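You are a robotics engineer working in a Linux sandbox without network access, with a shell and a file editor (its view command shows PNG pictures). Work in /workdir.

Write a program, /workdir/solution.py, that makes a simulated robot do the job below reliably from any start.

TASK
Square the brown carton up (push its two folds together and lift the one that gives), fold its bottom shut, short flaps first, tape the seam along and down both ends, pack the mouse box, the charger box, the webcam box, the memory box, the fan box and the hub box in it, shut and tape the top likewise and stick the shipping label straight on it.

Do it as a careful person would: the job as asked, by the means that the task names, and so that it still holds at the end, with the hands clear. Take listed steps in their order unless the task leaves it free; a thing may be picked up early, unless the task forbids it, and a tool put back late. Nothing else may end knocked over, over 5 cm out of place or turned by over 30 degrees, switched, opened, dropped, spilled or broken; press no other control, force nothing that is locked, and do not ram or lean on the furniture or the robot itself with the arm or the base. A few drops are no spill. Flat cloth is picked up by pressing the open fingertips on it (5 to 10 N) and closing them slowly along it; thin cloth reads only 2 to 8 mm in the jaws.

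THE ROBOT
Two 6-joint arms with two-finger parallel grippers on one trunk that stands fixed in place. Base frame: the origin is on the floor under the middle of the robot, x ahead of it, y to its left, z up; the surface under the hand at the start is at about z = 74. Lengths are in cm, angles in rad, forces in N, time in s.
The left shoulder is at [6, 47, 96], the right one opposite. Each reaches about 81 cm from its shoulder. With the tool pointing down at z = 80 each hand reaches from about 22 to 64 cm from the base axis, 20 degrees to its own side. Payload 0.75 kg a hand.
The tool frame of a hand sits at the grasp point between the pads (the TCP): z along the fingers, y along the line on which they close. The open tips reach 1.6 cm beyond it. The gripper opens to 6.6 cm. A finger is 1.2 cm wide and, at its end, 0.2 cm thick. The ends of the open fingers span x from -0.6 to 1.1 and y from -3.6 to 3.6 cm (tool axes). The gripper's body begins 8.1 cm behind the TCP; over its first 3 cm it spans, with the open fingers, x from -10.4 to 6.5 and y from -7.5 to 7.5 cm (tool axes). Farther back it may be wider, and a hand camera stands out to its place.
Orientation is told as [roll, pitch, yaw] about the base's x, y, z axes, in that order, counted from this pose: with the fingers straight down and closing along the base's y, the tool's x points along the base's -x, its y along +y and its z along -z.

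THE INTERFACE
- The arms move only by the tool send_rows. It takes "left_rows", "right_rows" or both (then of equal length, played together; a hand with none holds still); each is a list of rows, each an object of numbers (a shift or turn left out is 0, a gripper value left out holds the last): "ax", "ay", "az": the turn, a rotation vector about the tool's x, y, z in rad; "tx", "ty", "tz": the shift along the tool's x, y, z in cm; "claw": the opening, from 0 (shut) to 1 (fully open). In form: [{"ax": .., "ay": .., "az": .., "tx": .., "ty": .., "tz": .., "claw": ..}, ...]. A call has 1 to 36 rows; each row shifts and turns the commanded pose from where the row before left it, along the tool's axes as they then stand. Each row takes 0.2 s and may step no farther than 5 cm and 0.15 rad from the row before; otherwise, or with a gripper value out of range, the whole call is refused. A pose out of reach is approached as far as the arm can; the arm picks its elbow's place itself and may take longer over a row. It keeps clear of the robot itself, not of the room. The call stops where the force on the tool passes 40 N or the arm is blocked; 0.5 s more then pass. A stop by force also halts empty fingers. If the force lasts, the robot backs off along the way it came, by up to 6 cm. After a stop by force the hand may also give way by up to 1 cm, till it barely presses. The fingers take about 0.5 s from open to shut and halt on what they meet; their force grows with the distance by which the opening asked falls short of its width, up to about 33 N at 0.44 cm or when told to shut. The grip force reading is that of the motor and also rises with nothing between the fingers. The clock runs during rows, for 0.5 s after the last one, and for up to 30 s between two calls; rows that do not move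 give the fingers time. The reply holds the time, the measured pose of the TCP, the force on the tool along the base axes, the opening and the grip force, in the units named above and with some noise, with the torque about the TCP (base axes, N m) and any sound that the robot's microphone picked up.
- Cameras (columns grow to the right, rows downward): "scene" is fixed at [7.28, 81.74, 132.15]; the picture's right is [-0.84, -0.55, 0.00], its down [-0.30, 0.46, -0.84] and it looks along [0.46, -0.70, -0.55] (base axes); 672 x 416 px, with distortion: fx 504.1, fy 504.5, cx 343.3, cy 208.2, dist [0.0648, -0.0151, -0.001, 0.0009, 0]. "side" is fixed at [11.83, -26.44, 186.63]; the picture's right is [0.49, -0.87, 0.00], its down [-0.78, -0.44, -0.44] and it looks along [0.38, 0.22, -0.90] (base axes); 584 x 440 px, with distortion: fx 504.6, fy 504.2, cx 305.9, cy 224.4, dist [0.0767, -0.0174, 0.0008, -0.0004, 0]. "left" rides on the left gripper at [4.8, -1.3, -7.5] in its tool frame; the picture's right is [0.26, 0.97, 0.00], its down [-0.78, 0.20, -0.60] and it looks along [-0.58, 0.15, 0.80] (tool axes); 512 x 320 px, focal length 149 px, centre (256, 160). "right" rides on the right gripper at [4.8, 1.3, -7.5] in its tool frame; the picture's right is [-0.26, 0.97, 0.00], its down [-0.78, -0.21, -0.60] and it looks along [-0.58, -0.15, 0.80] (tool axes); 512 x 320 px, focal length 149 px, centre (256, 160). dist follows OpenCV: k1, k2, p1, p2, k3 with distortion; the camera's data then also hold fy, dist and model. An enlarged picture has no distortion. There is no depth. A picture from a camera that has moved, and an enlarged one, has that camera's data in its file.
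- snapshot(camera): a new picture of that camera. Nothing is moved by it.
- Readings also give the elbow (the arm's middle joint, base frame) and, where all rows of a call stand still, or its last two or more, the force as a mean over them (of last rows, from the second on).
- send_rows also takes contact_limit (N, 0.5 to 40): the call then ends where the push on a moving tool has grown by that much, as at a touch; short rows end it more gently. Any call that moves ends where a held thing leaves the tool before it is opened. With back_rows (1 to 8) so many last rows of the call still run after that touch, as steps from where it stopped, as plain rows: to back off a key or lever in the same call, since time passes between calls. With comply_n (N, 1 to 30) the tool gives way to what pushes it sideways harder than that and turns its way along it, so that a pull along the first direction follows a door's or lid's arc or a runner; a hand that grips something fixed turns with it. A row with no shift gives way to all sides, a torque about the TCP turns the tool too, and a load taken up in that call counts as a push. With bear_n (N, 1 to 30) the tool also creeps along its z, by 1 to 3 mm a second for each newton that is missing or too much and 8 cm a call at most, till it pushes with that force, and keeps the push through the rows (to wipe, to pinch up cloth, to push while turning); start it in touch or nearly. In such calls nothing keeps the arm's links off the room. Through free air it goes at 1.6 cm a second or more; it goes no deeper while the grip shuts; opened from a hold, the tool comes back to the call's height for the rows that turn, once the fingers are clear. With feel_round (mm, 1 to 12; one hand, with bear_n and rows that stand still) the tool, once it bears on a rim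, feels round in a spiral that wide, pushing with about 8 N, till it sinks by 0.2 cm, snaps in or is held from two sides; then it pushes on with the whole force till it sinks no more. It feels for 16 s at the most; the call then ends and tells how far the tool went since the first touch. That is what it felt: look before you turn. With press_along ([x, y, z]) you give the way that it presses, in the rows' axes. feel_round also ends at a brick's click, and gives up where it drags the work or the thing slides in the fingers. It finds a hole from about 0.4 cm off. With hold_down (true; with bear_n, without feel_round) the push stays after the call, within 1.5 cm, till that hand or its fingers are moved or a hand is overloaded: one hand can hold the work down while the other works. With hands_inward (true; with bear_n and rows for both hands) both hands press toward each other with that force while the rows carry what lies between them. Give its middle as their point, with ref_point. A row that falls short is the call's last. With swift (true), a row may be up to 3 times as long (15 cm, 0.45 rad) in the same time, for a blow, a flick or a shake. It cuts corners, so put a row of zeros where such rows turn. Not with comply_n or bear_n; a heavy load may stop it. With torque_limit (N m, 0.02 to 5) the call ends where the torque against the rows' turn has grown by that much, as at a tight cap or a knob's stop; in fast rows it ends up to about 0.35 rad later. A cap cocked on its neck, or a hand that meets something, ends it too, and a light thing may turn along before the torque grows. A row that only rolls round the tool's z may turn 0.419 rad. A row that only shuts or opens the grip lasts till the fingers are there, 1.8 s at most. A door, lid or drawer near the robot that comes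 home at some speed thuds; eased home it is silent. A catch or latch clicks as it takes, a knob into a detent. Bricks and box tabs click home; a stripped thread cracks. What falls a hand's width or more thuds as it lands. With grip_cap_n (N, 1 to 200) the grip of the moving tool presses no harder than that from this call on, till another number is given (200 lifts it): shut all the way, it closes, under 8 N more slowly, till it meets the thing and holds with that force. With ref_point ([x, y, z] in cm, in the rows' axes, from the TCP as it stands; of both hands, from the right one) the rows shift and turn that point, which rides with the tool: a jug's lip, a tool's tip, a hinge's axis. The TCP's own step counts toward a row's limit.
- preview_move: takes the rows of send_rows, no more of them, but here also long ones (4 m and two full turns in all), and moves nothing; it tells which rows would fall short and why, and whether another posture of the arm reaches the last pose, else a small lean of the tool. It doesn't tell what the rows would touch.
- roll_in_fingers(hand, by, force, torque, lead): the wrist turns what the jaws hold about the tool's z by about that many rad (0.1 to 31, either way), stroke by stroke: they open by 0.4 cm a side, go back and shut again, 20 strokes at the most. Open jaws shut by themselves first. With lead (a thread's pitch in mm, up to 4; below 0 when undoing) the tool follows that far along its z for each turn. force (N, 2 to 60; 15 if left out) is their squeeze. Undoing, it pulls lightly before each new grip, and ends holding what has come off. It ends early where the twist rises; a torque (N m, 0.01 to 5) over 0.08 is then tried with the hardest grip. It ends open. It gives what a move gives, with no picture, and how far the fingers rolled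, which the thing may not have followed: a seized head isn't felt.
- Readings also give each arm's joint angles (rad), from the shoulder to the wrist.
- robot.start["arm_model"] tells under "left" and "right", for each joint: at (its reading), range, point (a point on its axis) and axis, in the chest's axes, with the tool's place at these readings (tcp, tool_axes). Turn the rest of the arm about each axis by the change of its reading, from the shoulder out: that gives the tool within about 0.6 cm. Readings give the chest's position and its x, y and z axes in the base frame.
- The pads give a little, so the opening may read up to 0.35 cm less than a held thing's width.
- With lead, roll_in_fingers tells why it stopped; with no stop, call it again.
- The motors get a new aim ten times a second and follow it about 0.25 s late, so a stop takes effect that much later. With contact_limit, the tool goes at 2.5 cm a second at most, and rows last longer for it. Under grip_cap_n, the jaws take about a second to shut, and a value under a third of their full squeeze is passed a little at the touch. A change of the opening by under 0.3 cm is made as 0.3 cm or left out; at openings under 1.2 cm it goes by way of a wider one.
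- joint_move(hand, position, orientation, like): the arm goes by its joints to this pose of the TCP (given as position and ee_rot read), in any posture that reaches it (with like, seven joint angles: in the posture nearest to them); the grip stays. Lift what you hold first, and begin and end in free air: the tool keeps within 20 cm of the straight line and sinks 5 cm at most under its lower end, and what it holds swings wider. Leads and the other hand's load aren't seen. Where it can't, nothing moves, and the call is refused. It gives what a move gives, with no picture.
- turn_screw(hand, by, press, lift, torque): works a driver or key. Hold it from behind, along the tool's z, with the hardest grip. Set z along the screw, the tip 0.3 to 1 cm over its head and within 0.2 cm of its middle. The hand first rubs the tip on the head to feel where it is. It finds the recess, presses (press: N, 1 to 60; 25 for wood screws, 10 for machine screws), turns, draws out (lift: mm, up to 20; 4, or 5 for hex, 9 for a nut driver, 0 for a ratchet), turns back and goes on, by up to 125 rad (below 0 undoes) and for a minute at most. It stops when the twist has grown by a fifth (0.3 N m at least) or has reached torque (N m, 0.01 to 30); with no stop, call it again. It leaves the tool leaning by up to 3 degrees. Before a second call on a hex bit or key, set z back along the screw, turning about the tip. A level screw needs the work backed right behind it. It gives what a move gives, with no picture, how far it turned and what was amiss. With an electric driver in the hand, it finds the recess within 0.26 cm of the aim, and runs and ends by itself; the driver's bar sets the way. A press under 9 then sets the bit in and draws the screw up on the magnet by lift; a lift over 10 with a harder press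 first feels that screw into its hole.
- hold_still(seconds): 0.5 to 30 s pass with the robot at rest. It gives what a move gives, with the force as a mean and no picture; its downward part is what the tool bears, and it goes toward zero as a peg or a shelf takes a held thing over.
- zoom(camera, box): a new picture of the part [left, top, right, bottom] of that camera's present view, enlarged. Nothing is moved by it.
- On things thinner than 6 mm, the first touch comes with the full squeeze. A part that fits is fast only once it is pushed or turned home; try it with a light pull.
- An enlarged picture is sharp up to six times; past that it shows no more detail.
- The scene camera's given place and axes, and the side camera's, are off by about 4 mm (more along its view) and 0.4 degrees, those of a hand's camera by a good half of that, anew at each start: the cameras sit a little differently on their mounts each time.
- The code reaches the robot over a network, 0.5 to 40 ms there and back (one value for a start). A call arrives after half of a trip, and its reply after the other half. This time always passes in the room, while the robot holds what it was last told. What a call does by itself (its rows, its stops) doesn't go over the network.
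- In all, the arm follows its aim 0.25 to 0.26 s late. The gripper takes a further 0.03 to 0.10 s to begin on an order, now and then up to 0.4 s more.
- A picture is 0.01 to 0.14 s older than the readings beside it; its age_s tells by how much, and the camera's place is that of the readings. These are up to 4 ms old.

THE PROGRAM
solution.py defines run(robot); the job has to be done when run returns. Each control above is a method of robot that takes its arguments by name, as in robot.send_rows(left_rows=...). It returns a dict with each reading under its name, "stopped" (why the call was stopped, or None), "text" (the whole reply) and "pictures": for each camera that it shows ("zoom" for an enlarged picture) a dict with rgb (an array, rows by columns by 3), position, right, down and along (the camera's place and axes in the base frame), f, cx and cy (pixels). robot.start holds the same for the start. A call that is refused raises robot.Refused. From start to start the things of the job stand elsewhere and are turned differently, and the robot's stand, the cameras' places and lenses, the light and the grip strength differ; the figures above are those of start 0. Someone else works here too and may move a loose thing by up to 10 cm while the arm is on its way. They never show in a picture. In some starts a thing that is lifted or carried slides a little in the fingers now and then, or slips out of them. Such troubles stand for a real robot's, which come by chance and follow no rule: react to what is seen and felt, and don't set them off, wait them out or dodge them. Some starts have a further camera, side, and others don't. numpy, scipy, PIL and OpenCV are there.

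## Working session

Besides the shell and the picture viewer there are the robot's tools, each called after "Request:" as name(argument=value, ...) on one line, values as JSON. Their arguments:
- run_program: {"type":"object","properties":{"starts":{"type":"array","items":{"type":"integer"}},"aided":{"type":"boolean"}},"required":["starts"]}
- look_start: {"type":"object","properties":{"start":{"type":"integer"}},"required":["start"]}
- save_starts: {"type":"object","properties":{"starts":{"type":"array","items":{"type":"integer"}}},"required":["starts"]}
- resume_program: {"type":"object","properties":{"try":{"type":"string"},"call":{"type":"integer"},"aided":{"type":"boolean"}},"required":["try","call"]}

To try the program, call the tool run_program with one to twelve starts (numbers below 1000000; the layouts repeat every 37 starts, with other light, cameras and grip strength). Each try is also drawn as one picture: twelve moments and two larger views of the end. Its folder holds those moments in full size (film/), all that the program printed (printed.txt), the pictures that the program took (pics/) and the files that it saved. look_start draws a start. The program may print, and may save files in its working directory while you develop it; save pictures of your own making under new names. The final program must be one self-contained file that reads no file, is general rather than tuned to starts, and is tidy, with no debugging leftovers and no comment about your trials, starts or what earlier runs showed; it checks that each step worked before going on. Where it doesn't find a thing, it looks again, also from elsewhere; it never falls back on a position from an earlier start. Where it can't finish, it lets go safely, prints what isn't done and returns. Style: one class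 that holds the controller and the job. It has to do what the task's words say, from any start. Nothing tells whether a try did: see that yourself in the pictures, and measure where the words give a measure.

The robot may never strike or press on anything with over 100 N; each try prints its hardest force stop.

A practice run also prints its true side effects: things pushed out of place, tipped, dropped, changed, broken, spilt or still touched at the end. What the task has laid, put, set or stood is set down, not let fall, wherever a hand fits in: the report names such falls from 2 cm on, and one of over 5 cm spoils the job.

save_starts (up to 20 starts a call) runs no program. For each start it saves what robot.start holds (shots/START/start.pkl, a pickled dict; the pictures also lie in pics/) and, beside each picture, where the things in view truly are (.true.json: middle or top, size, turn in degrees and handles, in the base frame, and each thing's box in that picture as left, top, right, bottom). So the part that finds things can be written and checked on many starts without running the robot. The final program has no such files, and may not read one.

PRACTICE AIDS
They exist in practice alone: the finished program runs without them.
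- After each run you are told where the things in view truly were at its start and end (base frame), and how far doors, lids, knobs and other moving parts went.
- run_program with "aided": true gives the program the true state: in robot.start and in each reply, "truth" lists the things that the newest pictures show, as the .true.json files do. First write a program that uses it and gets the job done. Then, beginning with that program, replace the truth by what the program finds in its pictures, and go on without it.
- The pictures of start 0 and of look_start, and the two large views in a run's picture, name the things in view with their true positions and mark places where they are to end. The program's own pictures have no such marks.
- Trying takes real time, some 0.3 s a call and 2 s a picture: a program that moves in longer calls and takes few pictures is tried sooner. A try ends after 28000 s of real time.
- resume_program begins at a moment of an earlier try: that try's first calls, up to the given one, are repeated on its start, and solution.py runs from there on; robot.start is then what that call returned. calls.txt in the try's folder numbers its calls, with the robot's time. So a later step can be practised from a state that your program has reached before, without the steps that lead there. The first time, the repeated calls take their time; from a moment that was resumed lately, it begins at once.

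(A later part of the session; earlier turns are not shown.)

View /workdir/v/m.png

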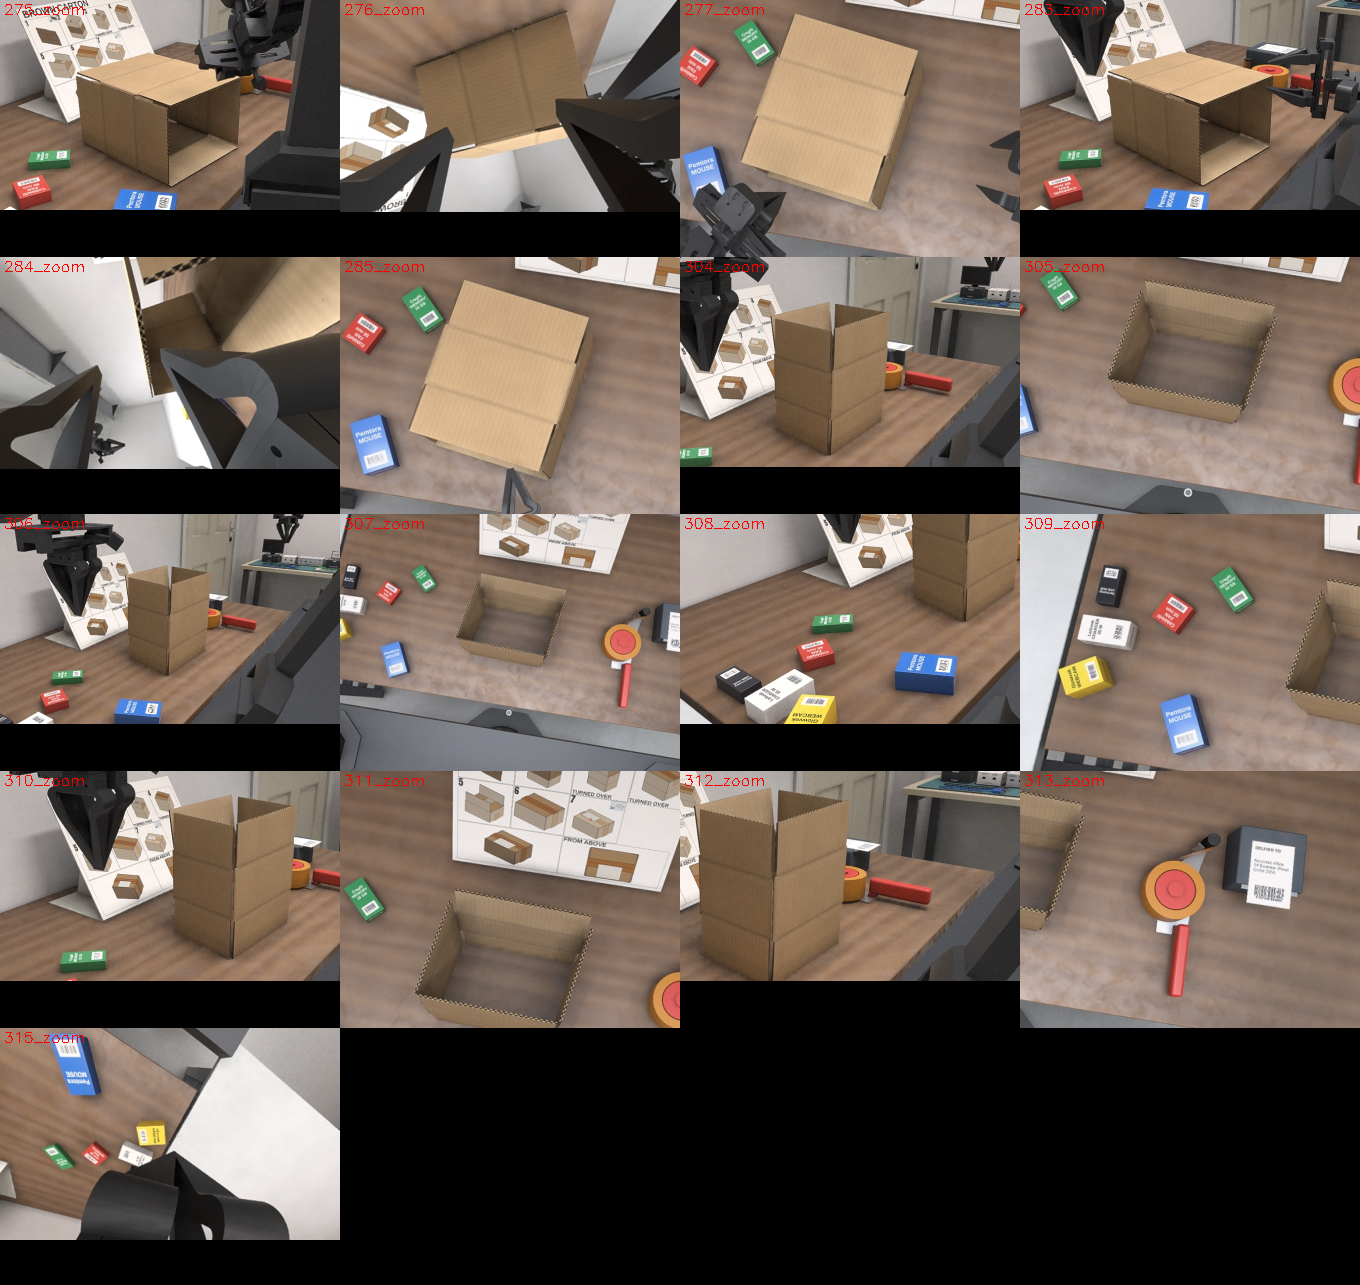

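```bash
cd /workdir && cat p/f_look.py
```

```text
    # ------------------------------------------------------------ looking

    def picture(self, camera, box):
        joints = self.joints(camera) if camera in HANDS else None
        hidden = np.vstack([PLATFORM] + [grown(self.arm_solids(hand), .3) for hand in HANDS])
        view = view_of(camera, self.robot.zoom(camera=camera, box=box)['pictures']['zoom'], joints, hidden)
        view.pose = camera_pose(view, self.error[camera])
        view.wood = wood_in(view, grown(self.solids(), 1), self.wood[camera])
        return view

    def look(self, point, radius, hands=(), fixed=True):
        """Enlarged pictures of what is round the point, from these hands and from the fixed cameras."""
        views = []
        for camera, picture in self.cameras.items():
            if camera in hands or fixed and camera not in HANDS:
                eye, axes = compose(self.at(camera), self.mount[camera]) if camera in HANDS else self.mount[camera]
                local, size = (point - eye) @ axes, vec(*picture['rgb'].shape[1::-1])
                scale = picture['f'] / max(local[2], 1)
                middle, half = local[:2] * scale + (picture['cx'], picture['cy']), radius * scale * vec(1.3, 1)
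                low, high = np.clip([middle - half, middle + half], 0, size)
                if local[2] > 1 and (high - low).min() > 12:
                    views.append(self.picture(camera, np.r_[low, high].astype(int).tolist()))
        return views

    def look_around(self, hands):
        """Pictures of the whole table, from the fixed cameras and from many postures of these hands."""
        self.park(*hands)
        views = [view for point in ((48, 38, 76), (62, 3, 82), (48, -36, 76)) for view in self.look(vec(*point), 24)]
        for hand in hands:
            for joints in CALIBRATION_POSTURES * MIRROR[hand]:
                if gap_between(hand_points(self.tool(hand, joints), FULL_OPENING), self.solids()) > 4:
                    self.travel(hand, joints)
                    self.wait(.5)
                    views.append(self.picture(hand, [76, 0, 436, 225]))
            self.park(hand)
        return views

    def peer(self, hand, eyes, point, radius):
        """Pictures of the point from the first of these places that the hand's camera can reach, if there is one."""
        obstacles = self.obstacles(hand)
        for eye, roll in itertools.product(eyes, np.radians((0, 30, -30, 60, -60, 90, -90, 120, -120, 150, -150, 180))):
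            axes = axes_from(point - eye, np.cross(point - eye, UP)) @ turn(UP * roll) @ turn(-.35 * AHEAD)
            pose = compose((eye, axes), inverse(self.mount[hand]))
            joints = backward(hand, pose, self.error[hand], margin=.1)
            if joints is not None and gap_between(hand_points(pose, FULL_OPENING), obstacles) > 2:
                self.travel(hand, joints, FULL_OPENING)
                return self.look(point, radius, [hand], fixed=False)
        return []

    def spot(self, name, item, views, half=None, loose=(), slack=0.):
        """The thing as the views show it, near its place or in a field round that; None if they do not."""
        axes = np.abs(item.pose[1].T)
        freedom = np.r_[axes @ ON_TABLE[:3], axes @ ON_TABLE[3:], [.1 * (i in loose) for i in range(len(item.angles))]]
        aslant = name != 'carton' and axes[2, 2] < .985
        match = best_match(item, views, self.solids(name), np.maximum(freedom, .2 * aslant), half)
        if not match:
            return None
        needed = .8 if name == 'carton' else .85 if apart(match.pose, item.pose) < 2 else .97
        if name in BOXES and upset(item):
            needed = 1.12
        return match if match.rating + slack > needed else None

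    def spot_fallen(self, name, views, half):
        """The thing however it has come to lie: on the table, or on or in the carton."""
        carton, slack = solids_of(self.things['carton']), 0 if name in BOXES else .12

        def likely(match):
            on_table = corners(solids_of(match))[..., 2].min() < TABLE + .5
            beside_carton = gap_between(at_height(match.pose[0], TABLE + .4)[None], carton) > .5
            return on_table == beside_carton and (name in BOXES or match.colour > .2)

        matches = filter(None, (self.spot(name, guess, views, half, slack=slack) for guess in falls(self.things[name])))
        return max(filter(likely, matches), key=lambda match: match.rating - .06 * upset(match), default=None)

    def find(self, name, hands=(), loose=()):
        """Looks where a thing is expected, then round about, then from many places."""
        item = self.things[name]
        ends = corners(solids_of(item)).reshape(-1, 3)
        middle, radius = ends.mean(0), norm(np.ptp(ends, axis=0)) * .45 + 3
        match = (self.spot(name, item, self.look(middle, radius, hands), None, loose)
                 or self.spot(name, item, self.look(middle, radius + 12, hands), (13, 13), loose))
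        free = [hand for hand in HANDS if not self.arm[hand].held and norm(self.lag(hand)) < 1.2]
        if not match and name in (*BOXES, 'gun'):
            match = self.spot_fallen(name, self.look_around(free), (35, 60))
        elif not match:
            views = self.look_around(free)
            matches = (self.spot(name, guess, views, (35, 60), loose) for guess in shearings(item))
            match = max(filter(None, matches), key=lambda match: match.rating, default=None)
        if not match:
            raise RuntimeError(f'the {name} is not to be seen')
        self.things[name] = thing(match.kind, match.pose[0], 0, match.angles, match.pose[1])
        if upset(match):
            raise RuntimeError(f'the {name} does not lie flat')
        for hand, arm in self.arm.items():
            if arm.held == name:
                self.hold(hand, name, arm.load)
        return self.things[name]

    def find_fallen(self, name, hand):
        """Looks for a thing that has slipped out of the hand."""
        self.things[name] = falls(self.things[name])[0]
        place = self.things[name].pose[0]
        views = self.look(place, 20, [hand], fixed=False)
        for way in (-ACROSS, ACROSS, AHEAD) if name == 'gun' else ():
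            views += self.peer(hand, [place + out * way + rise * UP for out in (16, 8) for rise in (26, 34)], place, 26)
        self.park(hand)
        match = self.spot_fallen(name, views + self.look(place, 22), (14, 14))
        if match:
            self.things[name] = thing(name, match.pose[0], axes=match.pose[1])
        elif name == 'gun':
            self.find(name)

    def hover(self, name, runs, opening=None):
        """Brings the hands to the first of their poses at a thing, and makes sure that it is there."""
        for _ in range(4):
            before = self.things[name].pose
            for hand, poses in runs.items():
                self.approach(hand, poses, before, opening)
            after = self.find(name, list(runs)).pose
            if apart(before, after) < 2:
                return after
        raise RuntimeError(f'the {name} does not stay in place')

    def close_in(self, hand, name, grasp, opening, height):
        """Brings the open fingers close above their place on a thing, and makes sure that it is still there."""
        for _ in range(3):
            frame = self.hover(name, {hand: [shifted(grasp, (height + 4) * UP), grasp]}, opening)
            self.move({hand: [shifted(grasp, height * UP)]}, 10, frame)
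            self.settle(hand)
            if apart(frame, self.find(name, [hand]).pose) < .6:
                return frame
        raise RuntimeError(f'the {name} does not stay in place')

    def gauge(self, hand, freedom):
        """Looks how the held thing sits in the fingers, between which it may have slid or pivoted."""
        arm = self.arm[hand]
        item, others = self.things[arm.held], self.solids(arm.held)
        radius = norm(np.ptp(corners(solids_of(item)).reshape(-1, 3), axis=0)) / 2 + 3
        views = self.look(item.pose[0], radius, [hand])
        images = [evidence(view, item, others) for view in views]

        def displaced(angle, slide):
            place, axes = compose(self.at(hand), compose((slide * UP, turn(ACROSS * angle)), arm.grasp))
            match = fit(thing(item.kind, place, axes=axes), views, others, freedom, (2., 1., .5))
            colour = search(match, views, images, 0, [0])[1]
            doubt = 0 if angle == slide == 0 else .14 + .07 * slide if colour > .35 else 9
            match.rating = match.quality + colour / 2 - doubt
            return match

        matches = (displaced(angle, slide) for angle in .09 * np.arange(-5, 6) for slide in (0, 1.2, 2.4))
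        match = max(matches, key=lambda match: match.rating)
        if match.quality > .5:
            item.pose = match.pose
            self.hold(hand, arm.held, arm.load)

    def learn_table(self, views, solids):
        """Learns the colour that the wood has in each camera, and where it gives way to the white table on the left."""
        for camera in self.cameras:
            colours = [table_colours(view, solids) for view in views if view.camera == camera]
            self.wood[camera] = np.median(np.vstack([255 * WOOD] + colours), 0)
        for view in views:
            view.wood = wood_in(view, solids, self.wood[view.camera])
        images = [balanced(view)[1] for view in views]
        for strip in grid(vec(50, 58, TABLE), 18, 16, 1):
            self.wood_end = strip[0, 1]
            saturation = np.concatenate([sample(image, project(view, strip)[None])[0][in_sight(view, strip, solids)]
                                         for view, image in zip(views, images)])
            if np.sum(saturation < .16) > .7 * len(saturation):
                break

    def survey(self):
        """Calibrates arms and cameras against each other, and finds the things."""
        for hand in HANDS:
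            self.sync(hand)
        self.things = {}
        views = self.look_around(HANDS)
        rays = matched_rays(views)
        if adjust(views, self.error, rays, (.08, .04, .02, .01, .005, .003)) < 100:
            raise RuntimeError('the cameras share too little to be calibrated')

        def locate(name, guess, half):
            match = self.spot(name, guess, views, half, slack=.2)
            if not match:
                raise RuntimeError(f'the {name} is not to be seen')
            self.things[name] = match

        flat = thing('lying', (40, 8, TABLE), -SQUARE, (np.radians(88), 0, 0, 0, 0))
        self.learn_table(views, grown(solids_of(flat), 4))
        locate('carton', flat, (22, 25))
        self.learn_table(views, grown(self.solids(), 1))
        locate('gun', thing('gun', (44, -32, TABLE + REST_HEIGHT['gun'])), (20, 28))
        locate('feeder', thing('feeder', (52, -46, TABLE + REST_HEIGHT['feeder'])), (26, 24))
        for name in 'mouse', 'webcam', 'memory', 'fan', 'charger', 'hub':
            guess = thing(name, (52, self.wood_end / 2 - 14, TABLE + BOXES[name][2] / 2))
            locate(name, guess, (24, self.wood_end / 2 + 10))
        for _ in range(2):
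            adjust(views, self.error, rays, (.003, .002), list(self.things.values()))
            for name, item in self.things.items():
                self.things[name] = fit(item, views, self.solids(name), np.r_[ON_TABLE, 0 * item.angles], (.6, .4))
        self.things = {name: thing(item.kind, item.pose[0], 0, item.angles, item.pose[1])
                       for name, item in self.things.items()}
        self.lay_out_work()
```

```bash
cd /workdir && cat p/e_arms.py; cat p/b_things.py
```

```text
# ---------------------------------------------------------------- the robot at work

TABLE_TOP = np.array([block((10, -90, 70), (110, 90, TABLE))])
BACKDROP = np.array([block((72, -90, TABLE), (110, 90, 130))])
CARRYING_HEIGHT = 93.
RETRIES = 5


def finger_points(opening):
    return np.array([(x * (.6 + .29 * back), side * (opening / 2 + outer * (.25 + .27 * back)), TIP - back)
                     for back in (0, 1.2, 2.5, 4, 5.5, 7.1) for x in (-1, 0, 1) for side in (-1, 1)
                     for outer in (0, 1)])


BODY_POINTS = lattice(HAND_BODY, 3.8)


def hand_points(pose, opening):
    return pose[0] + np.vstack([finger_points(opening), BODY_POINTS]) @ pose[1].T


def gap_between(points, solids):
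    return distances(points, solids).min(initial=99)


def steps_needed(start, end, speed):
    turned = norm(turn_of(end[1] @ start[1].T))
    return int(max(norm(end[0] - start[0]) / (.2 * speed), turned / min(.12, .012 * speed))) + 1


def straight(start, end, count):
    """Poses in even steps after the start, up to the end."""
    spin = turn_of(end[1] @ start[1].T)
    return [(start[0] + share * (end[0] - start[0]), turn(share * spin) @ start[1])
            for share in np.arange(1, count + 1) / count]


def filled(poses):
    return poses[:1] + [pose for start, end in zip(poses, poses[1:])
                        for pose in straight(start, end, steps_needed(start, end, 15))]


def apart(first, second):
    """How far two poses differ; a tenth of a radian counts as a centimetre."""
    return max(norm(first[0] - second[0]), 10 * norm(turn_of(first[1] @ second[1].T)))


def lifted(pose, height):
    return at_height(pose[0], height), pose[1]


class Packer:
    """Keeps what is known of the arms, the cameras and the things, and does the job step by step."""

    def __init__(self, robot):
        self.robot, self.reading, self.cameras = robot, robot.start, robot.start['pictures']
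        self.error = {camera: np.zeros(len(NO_ERROR) if camera in HANDS else 6) for camera in self.cameras}
        self.mount = {camera: view_of(camera, picture, None, None).told for camera, picture in self.cameras.items()}
        self.arm = {hand: SimpleNamespace(held=None, grasp=None, load=0., way=np.zeros(6)) for hand in HANDS}
        for hand in HANDS:
            self.mount[hand] = compose(inverse(forward(hand, self.joints(hand))[0]), self.mount[hand])
            self.take_over(hand)
        self.things, self.wood = {}, dict.fromkeys(self.cameras, 255 * WOOD)
        self.tape_on_seam = self.tape_cut = self.gun_hangs = False
        self.wood_end = self.carton_home = self.gun_home = None
        self.taken_from = self.handle_width = self.label_swing = None
        self.flat_place = self.stand_place = self.tape_place = self.packing_place = None

    # ------------------------------------------------------------ moving

    def joints(self, hand):
        return np.delete(self.reading[hand + '_joint angles'], 2) * MIRROR[hand]

    def width(self, hand):
        return self.reading[hand + '_width']

    def tool(self, hand, joints):
        return forward(hand, joints, self.error[hand])[0]

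    def at(self, hand):
        return self.tool(hand, self.joints(hand))

    def aim(self, hand):
        return self.tool(hand, self.arm[hand].wish)

    def lag(self, hand):
        """How far the tool is kept from its aim."""
        return self.at(hand)[0] - self.aim(hand)[0]

    def take_over(self, hand):
        """Goes on from where the arm is."""
        arm = self.arm[hand]
        arm.wish, arm.bias, arm.synced = self.joints(hand), np.zeros(6), False
        arm.command = forward(hand, arm.wish)[0]

    def heed(self, reading):
        """Takes in the reply to a move."""
        self.reading = reading
        for hand, arm in self.arm.items():
            if arm.held:
                self.things[arm.held].pose = compose(self.at(hand), arm.grasp)
        if reading['stopped'] or 'out of reach' in reading['text']:
            for hand in HANDS:
                self.take_over(hand)
            raise RuntimeError(f"the arm stopped short ({reading['stopped'] or 'out of reach'})")

    def sync(self, hand):
        """In free air, brings the arm by its joints to the commanded pose that is kept here."""
        arm = self.arm[hand]
        (place, axes), arm.synced = arm.command, False
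        with contextlib.suppress(self.robot.Refused):
            self.heed(self.robot.joint_move(hand=hand, position=place.tolist(),
                                            like=np.insert(arm.wish * MIRROR[hand], 2, 0).tolist(),
                                            orientation=Rotation.from_matrix(axes @ DOWNWARD).as_euler('xyz').tolist()))
            arm.synced = True

    def row(self, hand, joints):
        """The row that brings the arm to these joint angles, for all its sag and friction."""
        arm = self.arm[hand]
        sag, friction = sag_and_friction(hand, joints, arm.load)
        arm.way = np.clip(arm.way + 4 * (joints - arm.wish) / friction, -1, 1)
        arm.bias, arm.wish = arm.bias * np.exp(-1.5 * np.abs(joints - arm.wish).max()), joints
        shift, axes = compose(inverse(arm.command), forward(hand, joints - sag + arm.way * friction + arm.bias)[0])
        spin = turn_of(axes)
        share = 1 / max(1, norm(shift) / 4.95, norm(spin) / .148)
        arm.command = compose(arm.command, (share * shift, turn(share * spin)))
        return dict(zip(('tx', 'ty', 'tz', 'ax', 'ay', 'az'), (share * np.r_[shift, spin]).tolist()))

    def play(self, paths, opening=None):
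        """Sends the arms along equally long lists of joint angles."""
        for start in range(0, max(map(len, paths.values())), 36):
            rows = {hand + '_rows': [self.row(hand, joints) for joints in path[start:start + 36]]
                    for hand, path in paths.items()}
            for hand_rows in rows.values() if opening is not None else ():
                hand_rows[0]['claw'] = float(np.clip(opening / FULL_OPENING, 0, 1))
            self.heed(self.robot.send_rows(**rows))

    def wait(self, seconds):
        self.reading = self.robot.hold_still(seconds=seconds)

    def grip(self, hand, opening):
        self.play({hand: [self.arm[hand].wish] * 4}, opening)

    def hold(self, hand, name, load=0.):
        arm = self.arm[hand]
        arm.held, arm.grasp, arm.load = name, compose(inverse(self.at(hand)), self.things[name].pose), load

    def release(self, hand, opening):
        self.arm[hand].held, self.arm[hand].load = None, 0.
        self.grip(hand, opening)

    def holding(self, hand, pose):
        """The tool pose that gives the held thing this pose."""
        return compose(pose, inverse(self.arm[hand].grasp))

    def settle(self, *hands, within=.2):
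        """In free air, trims the command till the tools are at their aims."""
        for _ in range(3):
            astray = [hand for hand in hands if norm(self.lag(hand)) > within
                      or norm(turn_of(self.at(hand)[1].T @ self.aim(hand)[1])) > .015]
            if not astray:
                return
            for hand in astray:
                if norm(self.lag(hand)) > 1.5:
                    raise RuntimeError(f'the {hand} hand is held up')
                arm = self.arm[hand]
                miss = arm.wish - self.joints(hand)
                miss *= np.abs(miss) > .0012
                way = np.where(miss, np.sign(miss), arm.way)
                caution = .3 * (way - arm.way) * sag_and_friction(hand, arm.wish, arm.load)[1]
                arm.bias, arm.way = arm.bias + miss.clip(-.03, .03) - caution, way
            self.play({hand: [self.arm[hand].wish] * 2 for hand in astray})

    def track(self, hand, poses, joints):
        """The joint angles for a run of close poses; None if the arm cannot follow it."""
        path = [joints]
        for pose in poses:
            path.append(backward(hand, pose, self.error[hand], path[-1]))
            if path[-1] is None or np.abs(path[-1] - path[-2]).max() > .9:
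                return None
        return path[1:]

    def posture(self, hand, poses):
        """Joint angles at the first pose from which the arm can go through them all; None if there are none."""
        first = backward(hand, poses[0], self.error[hand], margin=-9)
        if first is None:
            return None
        flipped = np.r_[first[:3], wrap(first[3] + np.pi), -first[4], wrap(first[5] + np.pi)]
        run = filled(poses)
        paths = filter(None, (self.track(hand, run, joints) for joints in (first, flipped)))
        return max(paths, key=lambda path: min(.09, np.min([path - LOWEST, HIGHEST - path])), default=[None])[0]

    def leeway(self, hand, poses):
        """The least bend of the wrist, and the least room of a joint from its stops, on the way through the poses.

        Both are far below zero if the arm cannot go there.
        """
        joints = self.posture(hand, poses)
        if joints is None:
            return -9, -9
        path = np.array(self.track(hand, filled(poses), joints))
        return np.abs(path[:, 4]).min(), np.min([path - LOWEST, HIGHEST - path])

    def move(self, goals, speed=15., frame=(np.zeros(3), np.eye(3))):
        """Takes the tools through their lists of poses, in straight lines and in step."""
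        runs = {hand: [self.aim(hand)] for hand in goals}
        for poses in zip(*goals.values()):
            ends = dict(zip(goals, (compose(frame, pose) for pose in poses)))
            count = max(steps_needed(runs[hand][-1], ends[hand], speed) for hand in goals)
            for hand in goals:
                runs[hand] += straight(runs[hand][-1], ends[hand], count)
        paths = {hand: self.track(hand, run[1:], self.arm[hand].wish) for hand, run in runs.items()}
        if None in paths.values():
            raise RuntimeError('a pose is out of reach')
        self.play(paths)

    def lower(self, hand, goal):
        """Whether the tool gets down to the goal; it goes in short steps, and no farther once it is held up."""
        for pose in straight(self.aim(hand), goal, int(norm(goal[0] - self.aim(hand)[0]) / 1.3) + 1):
            self.move({hand: [pose]}, 6)
            if self.lag(hand)[2] > 1.2:
                return False
        return True

    def solids(self, *without):
        return np.vstack([NOTHING] + [solids_of(item) for name, item in self.things.items() if name not in without])

    def arm_solids(self, hand):
        return arm_solids(hand, self.joints(hand), self.error[hand], self.width(hand))

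    def obstacles(self, hand):
        other = RIGHT if hand == LEFT else LEFT
        return np.vstack([TABLE_TOP, BACKDROP, PLATFORM, self.arm_solids(other), self.solids(self.arm[hand].held)])

    def joint_line(self, hand, start, end):
        """Joint angles in even steps that fit in rows."""
        count = int(np.abs(end - start).max() / .125) + 1
        while True:
            path = list(np.linspace(start, end, count + 1))
            poses = [self.tool(hand, joints) for joints in path]
            worst = max(max(norm(a[0] - b[0]) / 4.2, norm(turn_of(a[1].T @ b[1])) / .125)
                        for a, b in zip(poses, poses[1:]))
            if worst <= 1:
                return path[1:]
            count = int(count * worst) + 1

    def route(self, hand, goal):
        """Joint angles that lead to the goal, clear of all that is known."""
        arm, obstacles = self.arm[hand], self.obstacles(hand)
        carried = [lattice(placed(shape(self.things[arm.held].kind, ())[0], arm.grasp), 3)] if arm.held else []
        local = np.vstack([finger_points(self.width(hand)), BODY_POINTS] + carried)

        def gaps(joints):
            (place, axes), elbow, wrist, _ = forward(hand, joints, self.error[hand])
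            return np.minimum(distances(place + local @ axes.T, obstacles).min(1),
                              distances(np.linspace(elbow, wrist, 7), obstacles).min(1) - 5)

        def above(joints):
            pose = self.tool(hand, joints)
            inward = unit(at_height(SHOULDER[hand] - pose[0], 0))
            ways = 6 * UP, 14 * UP + 4 * inward, 24 * UP + 10 * inward, 8 * UP - 8 * pose[1][:, 2], 10 * UP - 3 * inward
            found = (backward(hand, shifted(pose, way), self.error[hand], joints) for way in ways)
            return [()] + [(tuple(joints),) for joints in found if joints is not None]

        @functools.lru_cache(None)
        def leg(start, end, margin):
            path = self.joint_line(hand, vec(*start), vec(*end))
            return path if all((gaps(joints) >= np.minimum(margin, least)).all() for joints in path) else None

        least = np.minimum(gaps(arm.wish), gaps(goal)) - .3
        middle, dice = (arm.wish + goal) / 2, np.random.default_rng(0)
        scattered = middle - vec(0, .4, 0, 0, 0, 0) + dice.normal(0, .4, (12, 6))
        vias = [PARK * MIRROR[hand], *scattered.clip(LOWEST + .1, HIGHEST - .1)]
        routes = [(tuple(arm.wish), *out, *via, *back, tuple(goal)) for out, via, back in
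                  itertools.product(above(arm.wish), [()] + [(tuple(via),) for via in vias], above(goal))]
        routes.sort(key=lambda stops: norm(np.diff(stops, axis=0) * (2, 2, 2, 1, 1, .5)).sum())
        for margin, stops in itertools.product((3, 1.3, .2), routes):
            if all(leg(*ends, margin) for ends in zip(stops, stops[1:])):
                return [joints for ends in zip(stops, stops[1:]) for joints in leg(*ends, margin)]
        raise RuntimeError('the arm finds no free way')

    def pass_straight_wrist(self, hand, path):
        """Rows steer the wrist badly while it is straight, so the arm goes by its joints there if it can."""
        before = copy.copy(self.arm[hand])
        for joints in path:
            self.row(hand, joints)
        self.sync(hand)
        if not self.arm[hand].synced:
            self.arm[hand] = before
            self.play({hand: path})
            if np.abs(self.joints(hand) - path[-1]).max() > .5:
                self.take_over(hand)
                raise RuntimeError('the arm does not get past its straight wrist')

    def travel(self, hand, goal, opening=None):
        if np.abs(goal - self.arm[hand].wish).max() > 1e-3 or opening is not None:
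            path = self.route(hand, goal) + [goal]
            for bent, part in itertools.groupby(path, lambda joints: joints is goal or abs(joints[4]) > .25):
                if bent:
                    self.play({hand: list(part)}, opening)
                else:
                    self.pass_straight_wrist(hand, list(part))
        if not self.arm[hand].synced:
            self.sync(hand)

    def approach(self, hand, poses, frame=(np.zeros(3), np.eye(3)), opening=None):
        """Travels to the first pose, in a posture from which the others can be followed."""
        goal = self.posture(hand, [compose(frame, pose) for pose in poses])
        if goal is None:
            raise RuntimeError('a pose is out of reach')
        self.travel(hand, goal, opening)

    def park(self, *hands):
        for hand in hands:
            self.travel(hand, PARK * MIRROR[hand])

# ---------------------------------------------------------------- the things
# A thing has a kind, a pose and, if it is the carton, the angles of its shear and of its upper
# flaps (far, near, left, right: 0 is upright, a quarter turn is shut).

BOXES = {'hub': vec(7.4, 3.6, 2.4), 'fan': vec(5.5, 5.5, 2.4), 'memory': vec(8, 4.2, 2),
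         'webcam': vec(7, 5, 4.6), 'mouse': vec(9.6, 5.6, 3.8), 'charger': vec(9, 4.8, 3.4)}
HALF_LENGTH, HALF_WIDTH, CARD, FLAP = 11., 8., .3, 8.1
SHORT_HINGE, LONG_HINGE, LID = 4.7, 5.1, 5.35
SQUARE = np.pi / 2
LABEL = vec(11.4, 7.6, .02)
ROLL, ROLLER = vec(3.6, .85, 0), vec(14.15, -5.05, 0)
REST_HEIGHT = {'lying': 0., 'tube': 13.1, 'crate': 5.2, 'gun': 2.9, 'feeder': 7.5}


def thing(kind, place, yaw=0., angles=(), axes=None):
    return SimpleNamespace(kind=kind, pose=(vec(*place), turn(UP * yaw) if axes is None else axes), angles=vec(*angles))


def carton_solids(angles, lower):
    """Walls and flaps round the carton's middle: x along the long walls, z along the tube."""
    across = mix(ACROSS, AHEAD, angles[0])
    walls = ((HALF_LENGTH * AHEAD, across, HALF_WIDTH, SHORT_HINGE),
             (-HALF_LENGTH * AHEAD, -across, HALF_WIDTH, SHORT_HINGE),
             (HALF_WIDTH * across, -AHEAD, HALF_LENGTH, LONG_HINGE),
             (-HALF_WIDTH * across, AHEAD, HALF_LENGTH, LONG_HINGE))
    solids = []
    for (middle, along, half, hinge), upper in zip(walls, angles[1:]):
        out = np.cross(along, UP)
        solids.append(block((0, -half, -hinge), (CARD, half, hinge), (middle, axes_from(UP, out))))
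        for up, angle in ((UP, upper), (-UP, lower)):
            pose = middle + CARD / 2 * out + hinge * up, axes_from(mix(up, -out, angle), mix(out, up, angle))
            solids.append(block((-CARD / 2, .2 - half, 0), (CARD / 2, half - .2, FLAP), pose))
    return np.array(solids)


def lying_middle(shear):
    """The pose of the tube in the axes of the wall that it lies on."""
    return HALF_WIDTH * mix(UP, AHEAD, shear) + (CARD + .05) * UP, turn(AHEAD * SQUARE)


def drum(middle, radius, half):
    corner = vec(.96 * radius, .27 * radius, half)
    return np.array([block(-corner, corner, (middle, turn(UP * angle))) for angle in np.arange(6) * np.pi / 6])


TAPE_ROLL = drum(ROLL, 5.4, 2.4)


def shape(kind, angles):
    """A thing's solids and edges in its own axes, and those of the solids that have its colour."""
    if kind == 'gun':
        handle = np.array([block((-15.3, -2.65, -1.55), (-2.6, -.75, 1.55))])
        painted = np.vstack([handle, TAPE_ROLL])
        rings = (ROLL + 2.4 * UP, 5.4), (ROLL - 2.4 * UP, 5.4), (ROLL + 2.45 * UP, 3.8), (ROLLER + 2.7 * UP, 1.1, 8)
        edges = np.vstack([box_edges(handle)] + [ring_edges(*ring) for ring in rings])
        return np.vstack([painted, drum(ROLLER, 1.2, 2.7)[::2]]), edges, painted
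    if kind == 'feeder':
        solids = np.array([block(-LABEL / 2, LABEL / 2), block((-2.4, -5.95, -7.5), (8.4, 5.95, -.2))])
        return solids, box_edges(solids), solids[:1]
    if kind == 'label':
        solids = np.array([block(-LABEL / 2, LABEL / 2)])
    elif kind in BOXES:
        solids = np.array([block(-BOXES[kind] / 2, BOXES[kind] / 2)])
    else:
        solids = carton_solids(angles, SQUARE if kind == 'crate' else 0)
    if kind == 'lying':
        solids = placed(solids, lying_middle(angles[0]))
    return solids, box_edges(solids, 2.5 if len(solids) == 1 else 4), solids


def solids_of(item):
    return placed(shape(item.kind, item.angles)[0], item.pose)


def falls(item):
    """The ways in which a thing may have come to lie: level, on edge or aslant; a box also on top of something."""
    kind, place, solids = item.kind, item.pose[0], shape(item.kind, ())[0]
    if kind in BOXES:
        heights = BOXES[kind][2] / 2 + vec(0, .9, 3.2, 4.5)
        tilts = [turn(angle * axis) for angle in (SQUARE, .5, -.5) for axis in (AHEAD, ACROSS)]
    else:
        heights, solids = [REST_HEIGHT[kind]], solids[1:]
        tilts = [turn(pitch * ACROSS) @ turn(roll * SQUARE * AHEAD)
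                 for roll, pitch in ((-.2, .3), (-1, 0), (-1, -.3), (-1, -.6), (-1, .85), (1, -.12), (1, -.45))]
    ways = [thing(kind, at_height(place, TABLE + height), heading(item.pose[1][:, 0])) for height in heights]
    for axes in tilts:
        lowest = corners(placed(solids, (0 * UP, axes)))[..., 2].min()
        ways.append(thing(kind, at_height(place, TABLE - lowest), axes=axes))
    return ways


def shearings(item):
    """The thing as it is known; a lying carton also as it may be, opened more or less far."""
    shears = np.radians((88, 66, 44, 22, 0)) if item.kind == 'lying' else ()
    return [item] + [thing(item.kind, item.pose[0], 0, (shear, 0, 0, 0, 0), item.pose[1]) for shear in shears]


def upset(item):
    """Whether it is a box that does not lie flat, or the tape gun on its rim."""
    return abs(item.pose[1][2, 2]) < (.985 if item.kind in BOXES else .7 if item.kind == 'gun' else 0)


def nudged(item, by):
    """The thing shifted and turned along its own axes, with its angles changed."""
    place, axes = compose(item.pose, (by[:3], turn(by[3:6])))
    return thing(item.kind, place, angles=item.angles + by[6:], axes=axes)
```

```bash
cd /workdir && cat build && ls p x | tr '\n' ' ' && echo && cat dev*.py 2>/dev/null | head -220; ls runs/147_start514; grep -n "def pinching" -A12 p/d_poses.py; grep -n "ON_TABLE" p/*.py | head
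```

```text
#!/usr/bin/env python3
"""./build [final] [run=069_start4 from=3] [to=5] [keep=1] [stop=N] [pre=code]"""
import sys,glob,pickle,re
src=''.join(open(f).read().rstrip('\n')+'\n\n\n' for f in sorted(glob.glob('/workdir/p/[a-z]_*.py')))
src=re.sub(r'\n\n\n(    # -----)',r'\n\n\1',src).rstrip('\n')+'\n'
O={}
for a in sys.argv[1:]:
    k,_,v=a.partition('='); O[k]=int(v) if v.isdigit() else v
if 'final' not in O:
    if 'run' in O:
        O['state']='/workdir/runs/%s/s%d.pkl'%(O['run'],O['from']); print('resume',O['run'],'call',pickle.load(open(O['state'],'rb'))[1])
    if 'tries' in O: src=re.sub(r'RETRIES = \d+','RETRIES = %d'%O['tries'],src)
    src+=open('/workdir/tail.py').read()+'OPT = %r\n'%O
compile(src,'solution.py','exec'); open('/workdir/solution.py','w').write(src)
p: a_geo.py b_things.py c_see.py d_poses.py e_arms.py f_look.py g_job.py  x: bo.py bo.txt bo2.py c1.py col.py col2.py cp.py cs.py d28.py drag.py drop.py dryall.txt e1.py e2.py e3.py e4.py e5.py ev.py fd.py fd2.py ff.py final_097.py final_127.py final_144.py final_147.py fp.py g0.py g1.py gg.py guns.py h2.py h3.py hc.py hub.py i1.py inb.py insp.py j1.py j2.py j3.py jam.py jl.py jm.py knuck.py lab.py lags.py lags2.py lk.py mc.py mouse.py mv.py nudge.py onedge.py onedge2.py onend.py p1.py peel.py peel2.py pin.py pinclr.py pins.py piv.py piv2.py piv3.py piv4.py pr.py q1.py q2.py q3.py q4.py q5.py q6.py rat.py rear.py rear2.py rear3.py rec.py rec0.py rec1.py rt.py seam.py shallow.py skew.py tent.py tl.py tol.py tv.py vt.py wd.py wrapl.py 
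import numpy as np, cv2, time, pickle
from kin import *
np.set_printoptions(precision=2,suppress=True,linewidth=170)
LOG=open('log.txt','w',buffering=1)
def log(*a): print(*a,file=LOG)
H=('left','right'); L,Rt=H
UP=np.array([0,0,1.])
def V(*a): return np.array(a,float)
def meas(r,h): return np.array(r[h+'_position'],float), Rot.from_euler('xyz',r[h+'_ee_rot']).as_matrix()@R0
def tool(z,y):
    z=unit(z); y=unit(np.array(y,float)-np.dot(y,z)*z); return np.column_stack([np.cross(y,z),y,z])
def toolx(z,x):
    z=unit(z); x=unit(np.array(x,float)-np.dot(x,z)*z); return np.column_stack([x,np.cross(z,x),z])
PLAY=np.radians([.12,.8,.6,.1,.25,.1])
VERB=[]
FLEX=V(0,1,1,3,3,0)/20000
NOM={h:Kin(h) for h in H}
class Dev:
    def calib(s,st): X=pickle.load(open(f'/workdir/st/X{st}.pkl','rb')); s.k={h:CKin(h,X[h]) for h in H}
    def __init__(s,robot):
        s.robot=robot; s.r=robot.start; s.k={h:Kin(h) for h in H}; s.n=0
        s.qd={};s.lead={};s.bias={};s.cmd={};s.way={h:np.zeros(6) for h in H};s.load_n={h:0 for h in H}
        for h in H: s.sync(h,True)
        s.claw={h:s.r[h+'_width']/6.6 for h in H}
    def qm(s,h): return s.k[h].read(s.r[h+'_joint angles'])
    def at(s,h): return s.k[h].fk(s.qm(h))
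    def aim(s,h): return s.k[h].fk(s.qd[h])
    def sync(s,h,first=False):
        s.qd[h]=s.qm(h); s.bias[h]=np.zeros(6)
        if first: s.lead[h]=np.zeros(6)
        s.cmd[h]=NOM[h].fk(s.qd[h])
    def save(s,name): pickle.dump({k:v for k,v in s.__dict__.items() if k not in('robot','r')},open(f'/workdir/st/{name}.pkl','wb')); log('SAVED',name,'call',s.n)
    def load(s,name): s.__dict__.update(pickle.load(open(f'/workdir/st/{name}.pkl','rb')))
    def ff(s,h,q):
        P,R,ax,pt=NOM[h].frames(q); E,W=pt[2],pt[3]; G=W+8*R[:,2]; lev=lambda c,j:np.cross(c-pt[j],-UP)@ax[j]/30
        g=lev(G,1)+lev(W,1)+.7*lev(E,1); w=s.load_n[h]*30*np.array([lev(P,j) for j in range(6)])*FLEX
        return np.radians([0,.2+.31*g,.35,2.2*lev(G,3),.9*lev(G,4),0])+w,np.radians([.22,.48+.15*g,.48,.27,.3,.22])
    def row(s,h,q):
        sag,fr=s.ff(h,q); s.way[h]=np.clip(s.way[h]+4*(q-s.qd[h])/fr,-1,1); s.bias[h]*=np.exp(-np.abs(q-s.qd[h]).max()*1.5); s.qd[h]=q
        p,R=s.cmd[h]; p1,R1=NOM[h].fk(q-sag+s.way[h]*fr+s.bias[h])
        t=R.T@(p1-p); a=rv(R.T@R1)
        f=min(1,4.95/max(np.linalg.norm(t),1e-9),.148/max(np.linalg.norm(a),1e-9)); t=t*f; a=a*f
        s.cmd[h]=(p+R@t,R@ex(a))
        return dict(zip(('tx','ty','tz','ax','ay','az'),map(float,np.r_[t,a])))
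    def play(s,Q,claw=None,**kw):
        n=len(next(iter(Q.values())))
        for i in range(0,n,36):
            rows={h:[s.row(h,q) for q in Q[h][i:i+36]] for h in Q}
            for h,c in (claw or {}).items():
                if isinstance(c,tuple):
                    for w,k in zip(rows[h],np.linspace(*c,len(rows[h])+1)[1:]): w['claw']=float(k)
                    c=c[1]
                else: rows[h][0]['claw']=c
                s.claw[h]=c
            claw=None
            s.r=s.robot.send_rows(**{h+'_rows':w for h,w in rows.items()},**kw); s.n+=1
            if s.r['stopped'] or 'out of reach' in s.r['text']:
                log('STOP',s.n,s.r['stopped'] or 'REACH')
                for h in Q: s.sync(h)
                return False
        return True
    def move(s,goals,speed=15,claw=None,fix=0,**kw):
        goals={h:(g if isinstance(g,list) else [g]) for h,g in goals.items()}
        Q={h:[] for h in goals}; last={h:s.aim(h) for h in goals}; ref={h:s.qd[h] for h in goals}
        for i in range(len(next(iter(goals.values())))):
            D={h:(goals[h][i][0]-last[h][0],rv(goals[h][i][1]@last[h][1].T)) for h in goals}
            n=max(1,int(np.ceil(max(max(np.linalg.norm(d)/(.2*speed),np.linalg.norm(a)/min(.12,.012*speed)) for d,a in D.values()))))
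            for h,(d,a) in D.items():
                for j in range(1,n+1):
                    p,R=last[h][0]+d*j/n,ex(a*j/n)@last[h][1]
                    q=s.k[h].ik(p,R,ref[h])
                    if not s.k[h].ok(q): raise RuntimeError(f'unreachable {h} {p} {R[:,2]} {q}')
                    ref[h]=q; Q[h].append(q)
                last[h]=goals[h][i]
        ok=s.play(Q,claw,**kw)
        if ok and fix: s.fix(list(goals),fix)
        return ok
    def jmove(s,goals,claw=None,fix=0):
        G={}
        for h,g in goals.items():
            G[h]=g if isinstance(g,np.ndarray) else s.k[h].ik(*g)
            if not s.k[h].ok(G[h]): raise RuntimeError(f'unreachable {h} {g} {G[h]}')
        n=2
        while True:
            Q={h:[s.qd[h]+(G[h]-s.qd[h])*i/n for i in range(n+1)] for h in G}
            P=[[s.k[h].fk(q) for q in Q[h]] for h in G]
            if all(np.linalg.norm(a[0]-b[0])<4.2 and np.linalg.norm(rv(a[1].T@b[1]))<.125 for p in P for a,b in zip(p,p[1:])): break
            n+=2
        ok=s.play({h:Q[h][1:] for h in Q},claw)
        if ok and fix: s.fix(list(goals),fix)
    def fix(s,hands,tol=.2):
        for it in range(3):
            todo=[h for h in hands if np.linalg.norm(s.at(h)[0]-s.aim(h)[0])>tol or np.linalg.norm(rv(s.at(h)[1].T@s.aim(h)[1]))>.015]
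            if not todo: break
            for h in todo:
                e=s.qd[h]-s.qm(h); s.bias[h]+=e*(abs(e)>.0012); s.way[h]=np.where(abs(e)>.0012,np.sign(e),s.way[h])
                if VERB: log('fix',h,np.degrees(e),s.at(h)[0]-s.aim(h)[0])
            s.play({h:[s.qd[h]]*2 for h in todo})
    def grip(s,claw,rows=3,**kw): return s.play({h:[s.qd[h]]*rows for h in claw},claw,**kw)
    def show(s,tag=''):
        log(tag,'n',s.n,'t',s.r.get('t'),' | '.join(f"{h[0]} {s.at(h)[0]} e{s.at(h)[0]-s.aim(h)[0]} F{V(*s.r[h+'_force']).round()} w{s.r[h+'_width']}" for h in H))
    def snap(s,cam):
        r=s.robot.snapshot(camera=cam); s.n+=1; s.truth={t['name']:t for t in r.get('truth',[])}; return r['pictures'][cam]
    def zoom(s,cam,centre,radius,name=None):
        p=s.cams[cam]; q=np.array([p['right'],p['down'],p['along']])@(centre-p['position']); u=q[:2]/q[2]*p['f']+[p['cx'],p['cy']]; r=radius*p['f']/q[2]
        Hh,W=p['shape']; b=[max(0,u[0]-r*1.3),max(0,u[1]-r),min(W,u[0]+r*1.3),min(Hh,u[1]+r)]
        r=s.robot.zoom(camera=cam,box=[int(x) for x in b]); s.n+=1; z=r['pictures']['zoom']; s.truth={t['name']:t for t in r.get('truth',[])}
        if name: cv2.imwrite(name+'.png',z['rgb'][...,::-1])
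        return z
    def init_cams(s): s.cams={c:{**{k:v for k,v in p.items() if k!='rgb'},'shape':p['rgb'].shape[:2]} for c,p in s.r['pictures'].items() if c in('scene','side')}
    def angles(s,tag=''):
        T={t['name']:t for t in s.r.get('truth',[])}
        c=T.get('brown carton',{})
        log(tag,c.get('centre'),c.get('yaw'),c.get('tilt'),{''.join(w[0] if w!='back' else 'k' for w in n.split()[2:]):t['now'] for n,t in T.items() if 'now' in t})
    def brief(s,tag=''):
        T={t['name']:t for t in s.r.get('truth',[])}
        c=T.get('brown carton',{})
        log(tag,'n',s.n,' | '.join(f"{h[0]} e{(s.at(h)[0]-s.aim(h)[0]).round(1)} F{V(*s.r[h+'_force']).round().astype(int)}" for h in H),c.get('centre'),c.get('yaw'),c.get('tilt'),' '.join(''.join(w[0] if w!='back' else 'k' for w in n.split()[2:])+'=%.0f'%t['now'] for n,t in sorted(T.items()) if 'now' in t))
ROLLER=V(14.15,-5.05,0)
def gunR(m,al):
    X=-(np.cos(al)*UP+np.sin(al)*m); Z=np.cross(UP,m); return np.column_stack([X,np.cross(Z,X),Z])
def gun_true(t,y):
    """centre and axes of the gun from its truth and its rough y axis"""
    c=V(*t['centre']); h=V(*t['handles'][0])-c; y=unit(y-np.dot(y,h)*h/(h@h)); h=unit(h); a=np.arctan2(1.7,9.4)
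    X=-h*np.cos(a)-y*np.sin(a); Y=y*np.cos(a)-h*np.sin(a); return c,np.column_stack([X,Y,np.cross(X,Y)])
def lookpose(h,cam,target,up=UP):
    """tool pose that puts the hand camera at cam, looking at target"""
    s=-1 if h=='left' else 1
    A=np.column_stack([unit([-.26*s,.97,0]),unit([-.78,-.21*s,-.6]),unit([-.58,-.15*s,.8])]); U,_,Vt=np.linalg.svd(A); A=U@Vt
    z=unit(target-cam); x=unit(np.cross(z,up)); R=np.column_stack([x,np.cross(z,x),z])@A.T
    return cam-R@V(4.8,1.3*s,-7.5),R
def hzoom(d,h,centre,radius,name=None):
    p,R=d.at(h); s=-1 if h=='left' else 1
    A=np.column_stack([unit([-.26*s,.97,0]),unit([-.78,-.21*s,-.6]),unit([-.58,-.15*s,.8])])
    q=A.T@(R.T@(centre-p)-V(4.8,1.3*s,-7.5)); u=q[:2]/q[2]*149+[256,160]; r=radius*149/q[2]
    r=d.robot.zoom(camera=h,box=[int(x) for x in (max(0,u[0]-r*1.6),max(0,u[1]-r),min(512,u[0]+r*1.6),min(320,u[1]+r))]); d.n+=1
    z=r['pictures']['zoom']; d.truth={t['name']:t for t in r.get('truth',[])}
    if name: cv2.imwrite(name+'.png',z['rgb'][...,::-1])
    return z
DRY=[]
def carton_true(truth):
    """front wall centre, long axis, tube axis (signs as the truth gives them)"""
    T={t['name'][13:]:t for t in truth if 'carton' in t['name']}
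    w=[V(*t['axis']) for n,t in T.items() if n.endswith('wall')]; u=[V(*t['axis']) for n,t in sorted(T.items()) if n.endswith('flap') and n[0] in 'fb']
    return V(*T['']['centre']) if '' in T else V(0,0,0),u[0] if u else V(0,0,0),w[0] if w else V(0,0,0)
calls.txt
film
film.png
pics
printed.txt
solution.py
22:def pinching(side, back=0.):
23-    """Fingers round the upper flap of the tube's left wall."""
24-    axes = axes_from(mix(-UP, side * AHEAD, .6), -side * AHEAD)
25-    return vec(-4 * side, 8.15 + .22 * back, 11.4) - back * axes[:, 2], axes
26-
27-
28-def round_flap(index, angles, lean, flip, back):
29-    """Fingers round the middle of an upper flap, as it stands."""
30-    out = (AHEAD, -AHEAD, ACROSS, -ACROSS)[index - 1]
31-    hinge = out * (HALF_LENGTH, HALF_WIDTH, 0) + CARD / 2 * out + (SHORT_HINGE if index < 3 else LONG_HINGE) * UP
32-    along = mix(UP, -out, angles[index])
33-    axes = axes_from(-along, flip * np.cross(out, UP)) @ turn(ACROSS * lean)
34-    return hinge + 5.5 * along - (TIP + back) * axes[:, 2], axes
p/c_see.py:213:ON_TABLE = vec(2, 2, 0, 0, 0, .3)
p/f_look.py:53:        freedom = np.r_[axes @ ON_TABLE[:3], axes @ ON_TABLE[3:], [.1 * (i in loose) for i in range(len(item.angles))]]
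p/f_look.py:199:                self.things[name] = fit(item, views, self.solids(name), np.r_[ON_TABLE, 0 * item.angles], (.6, .4))
```

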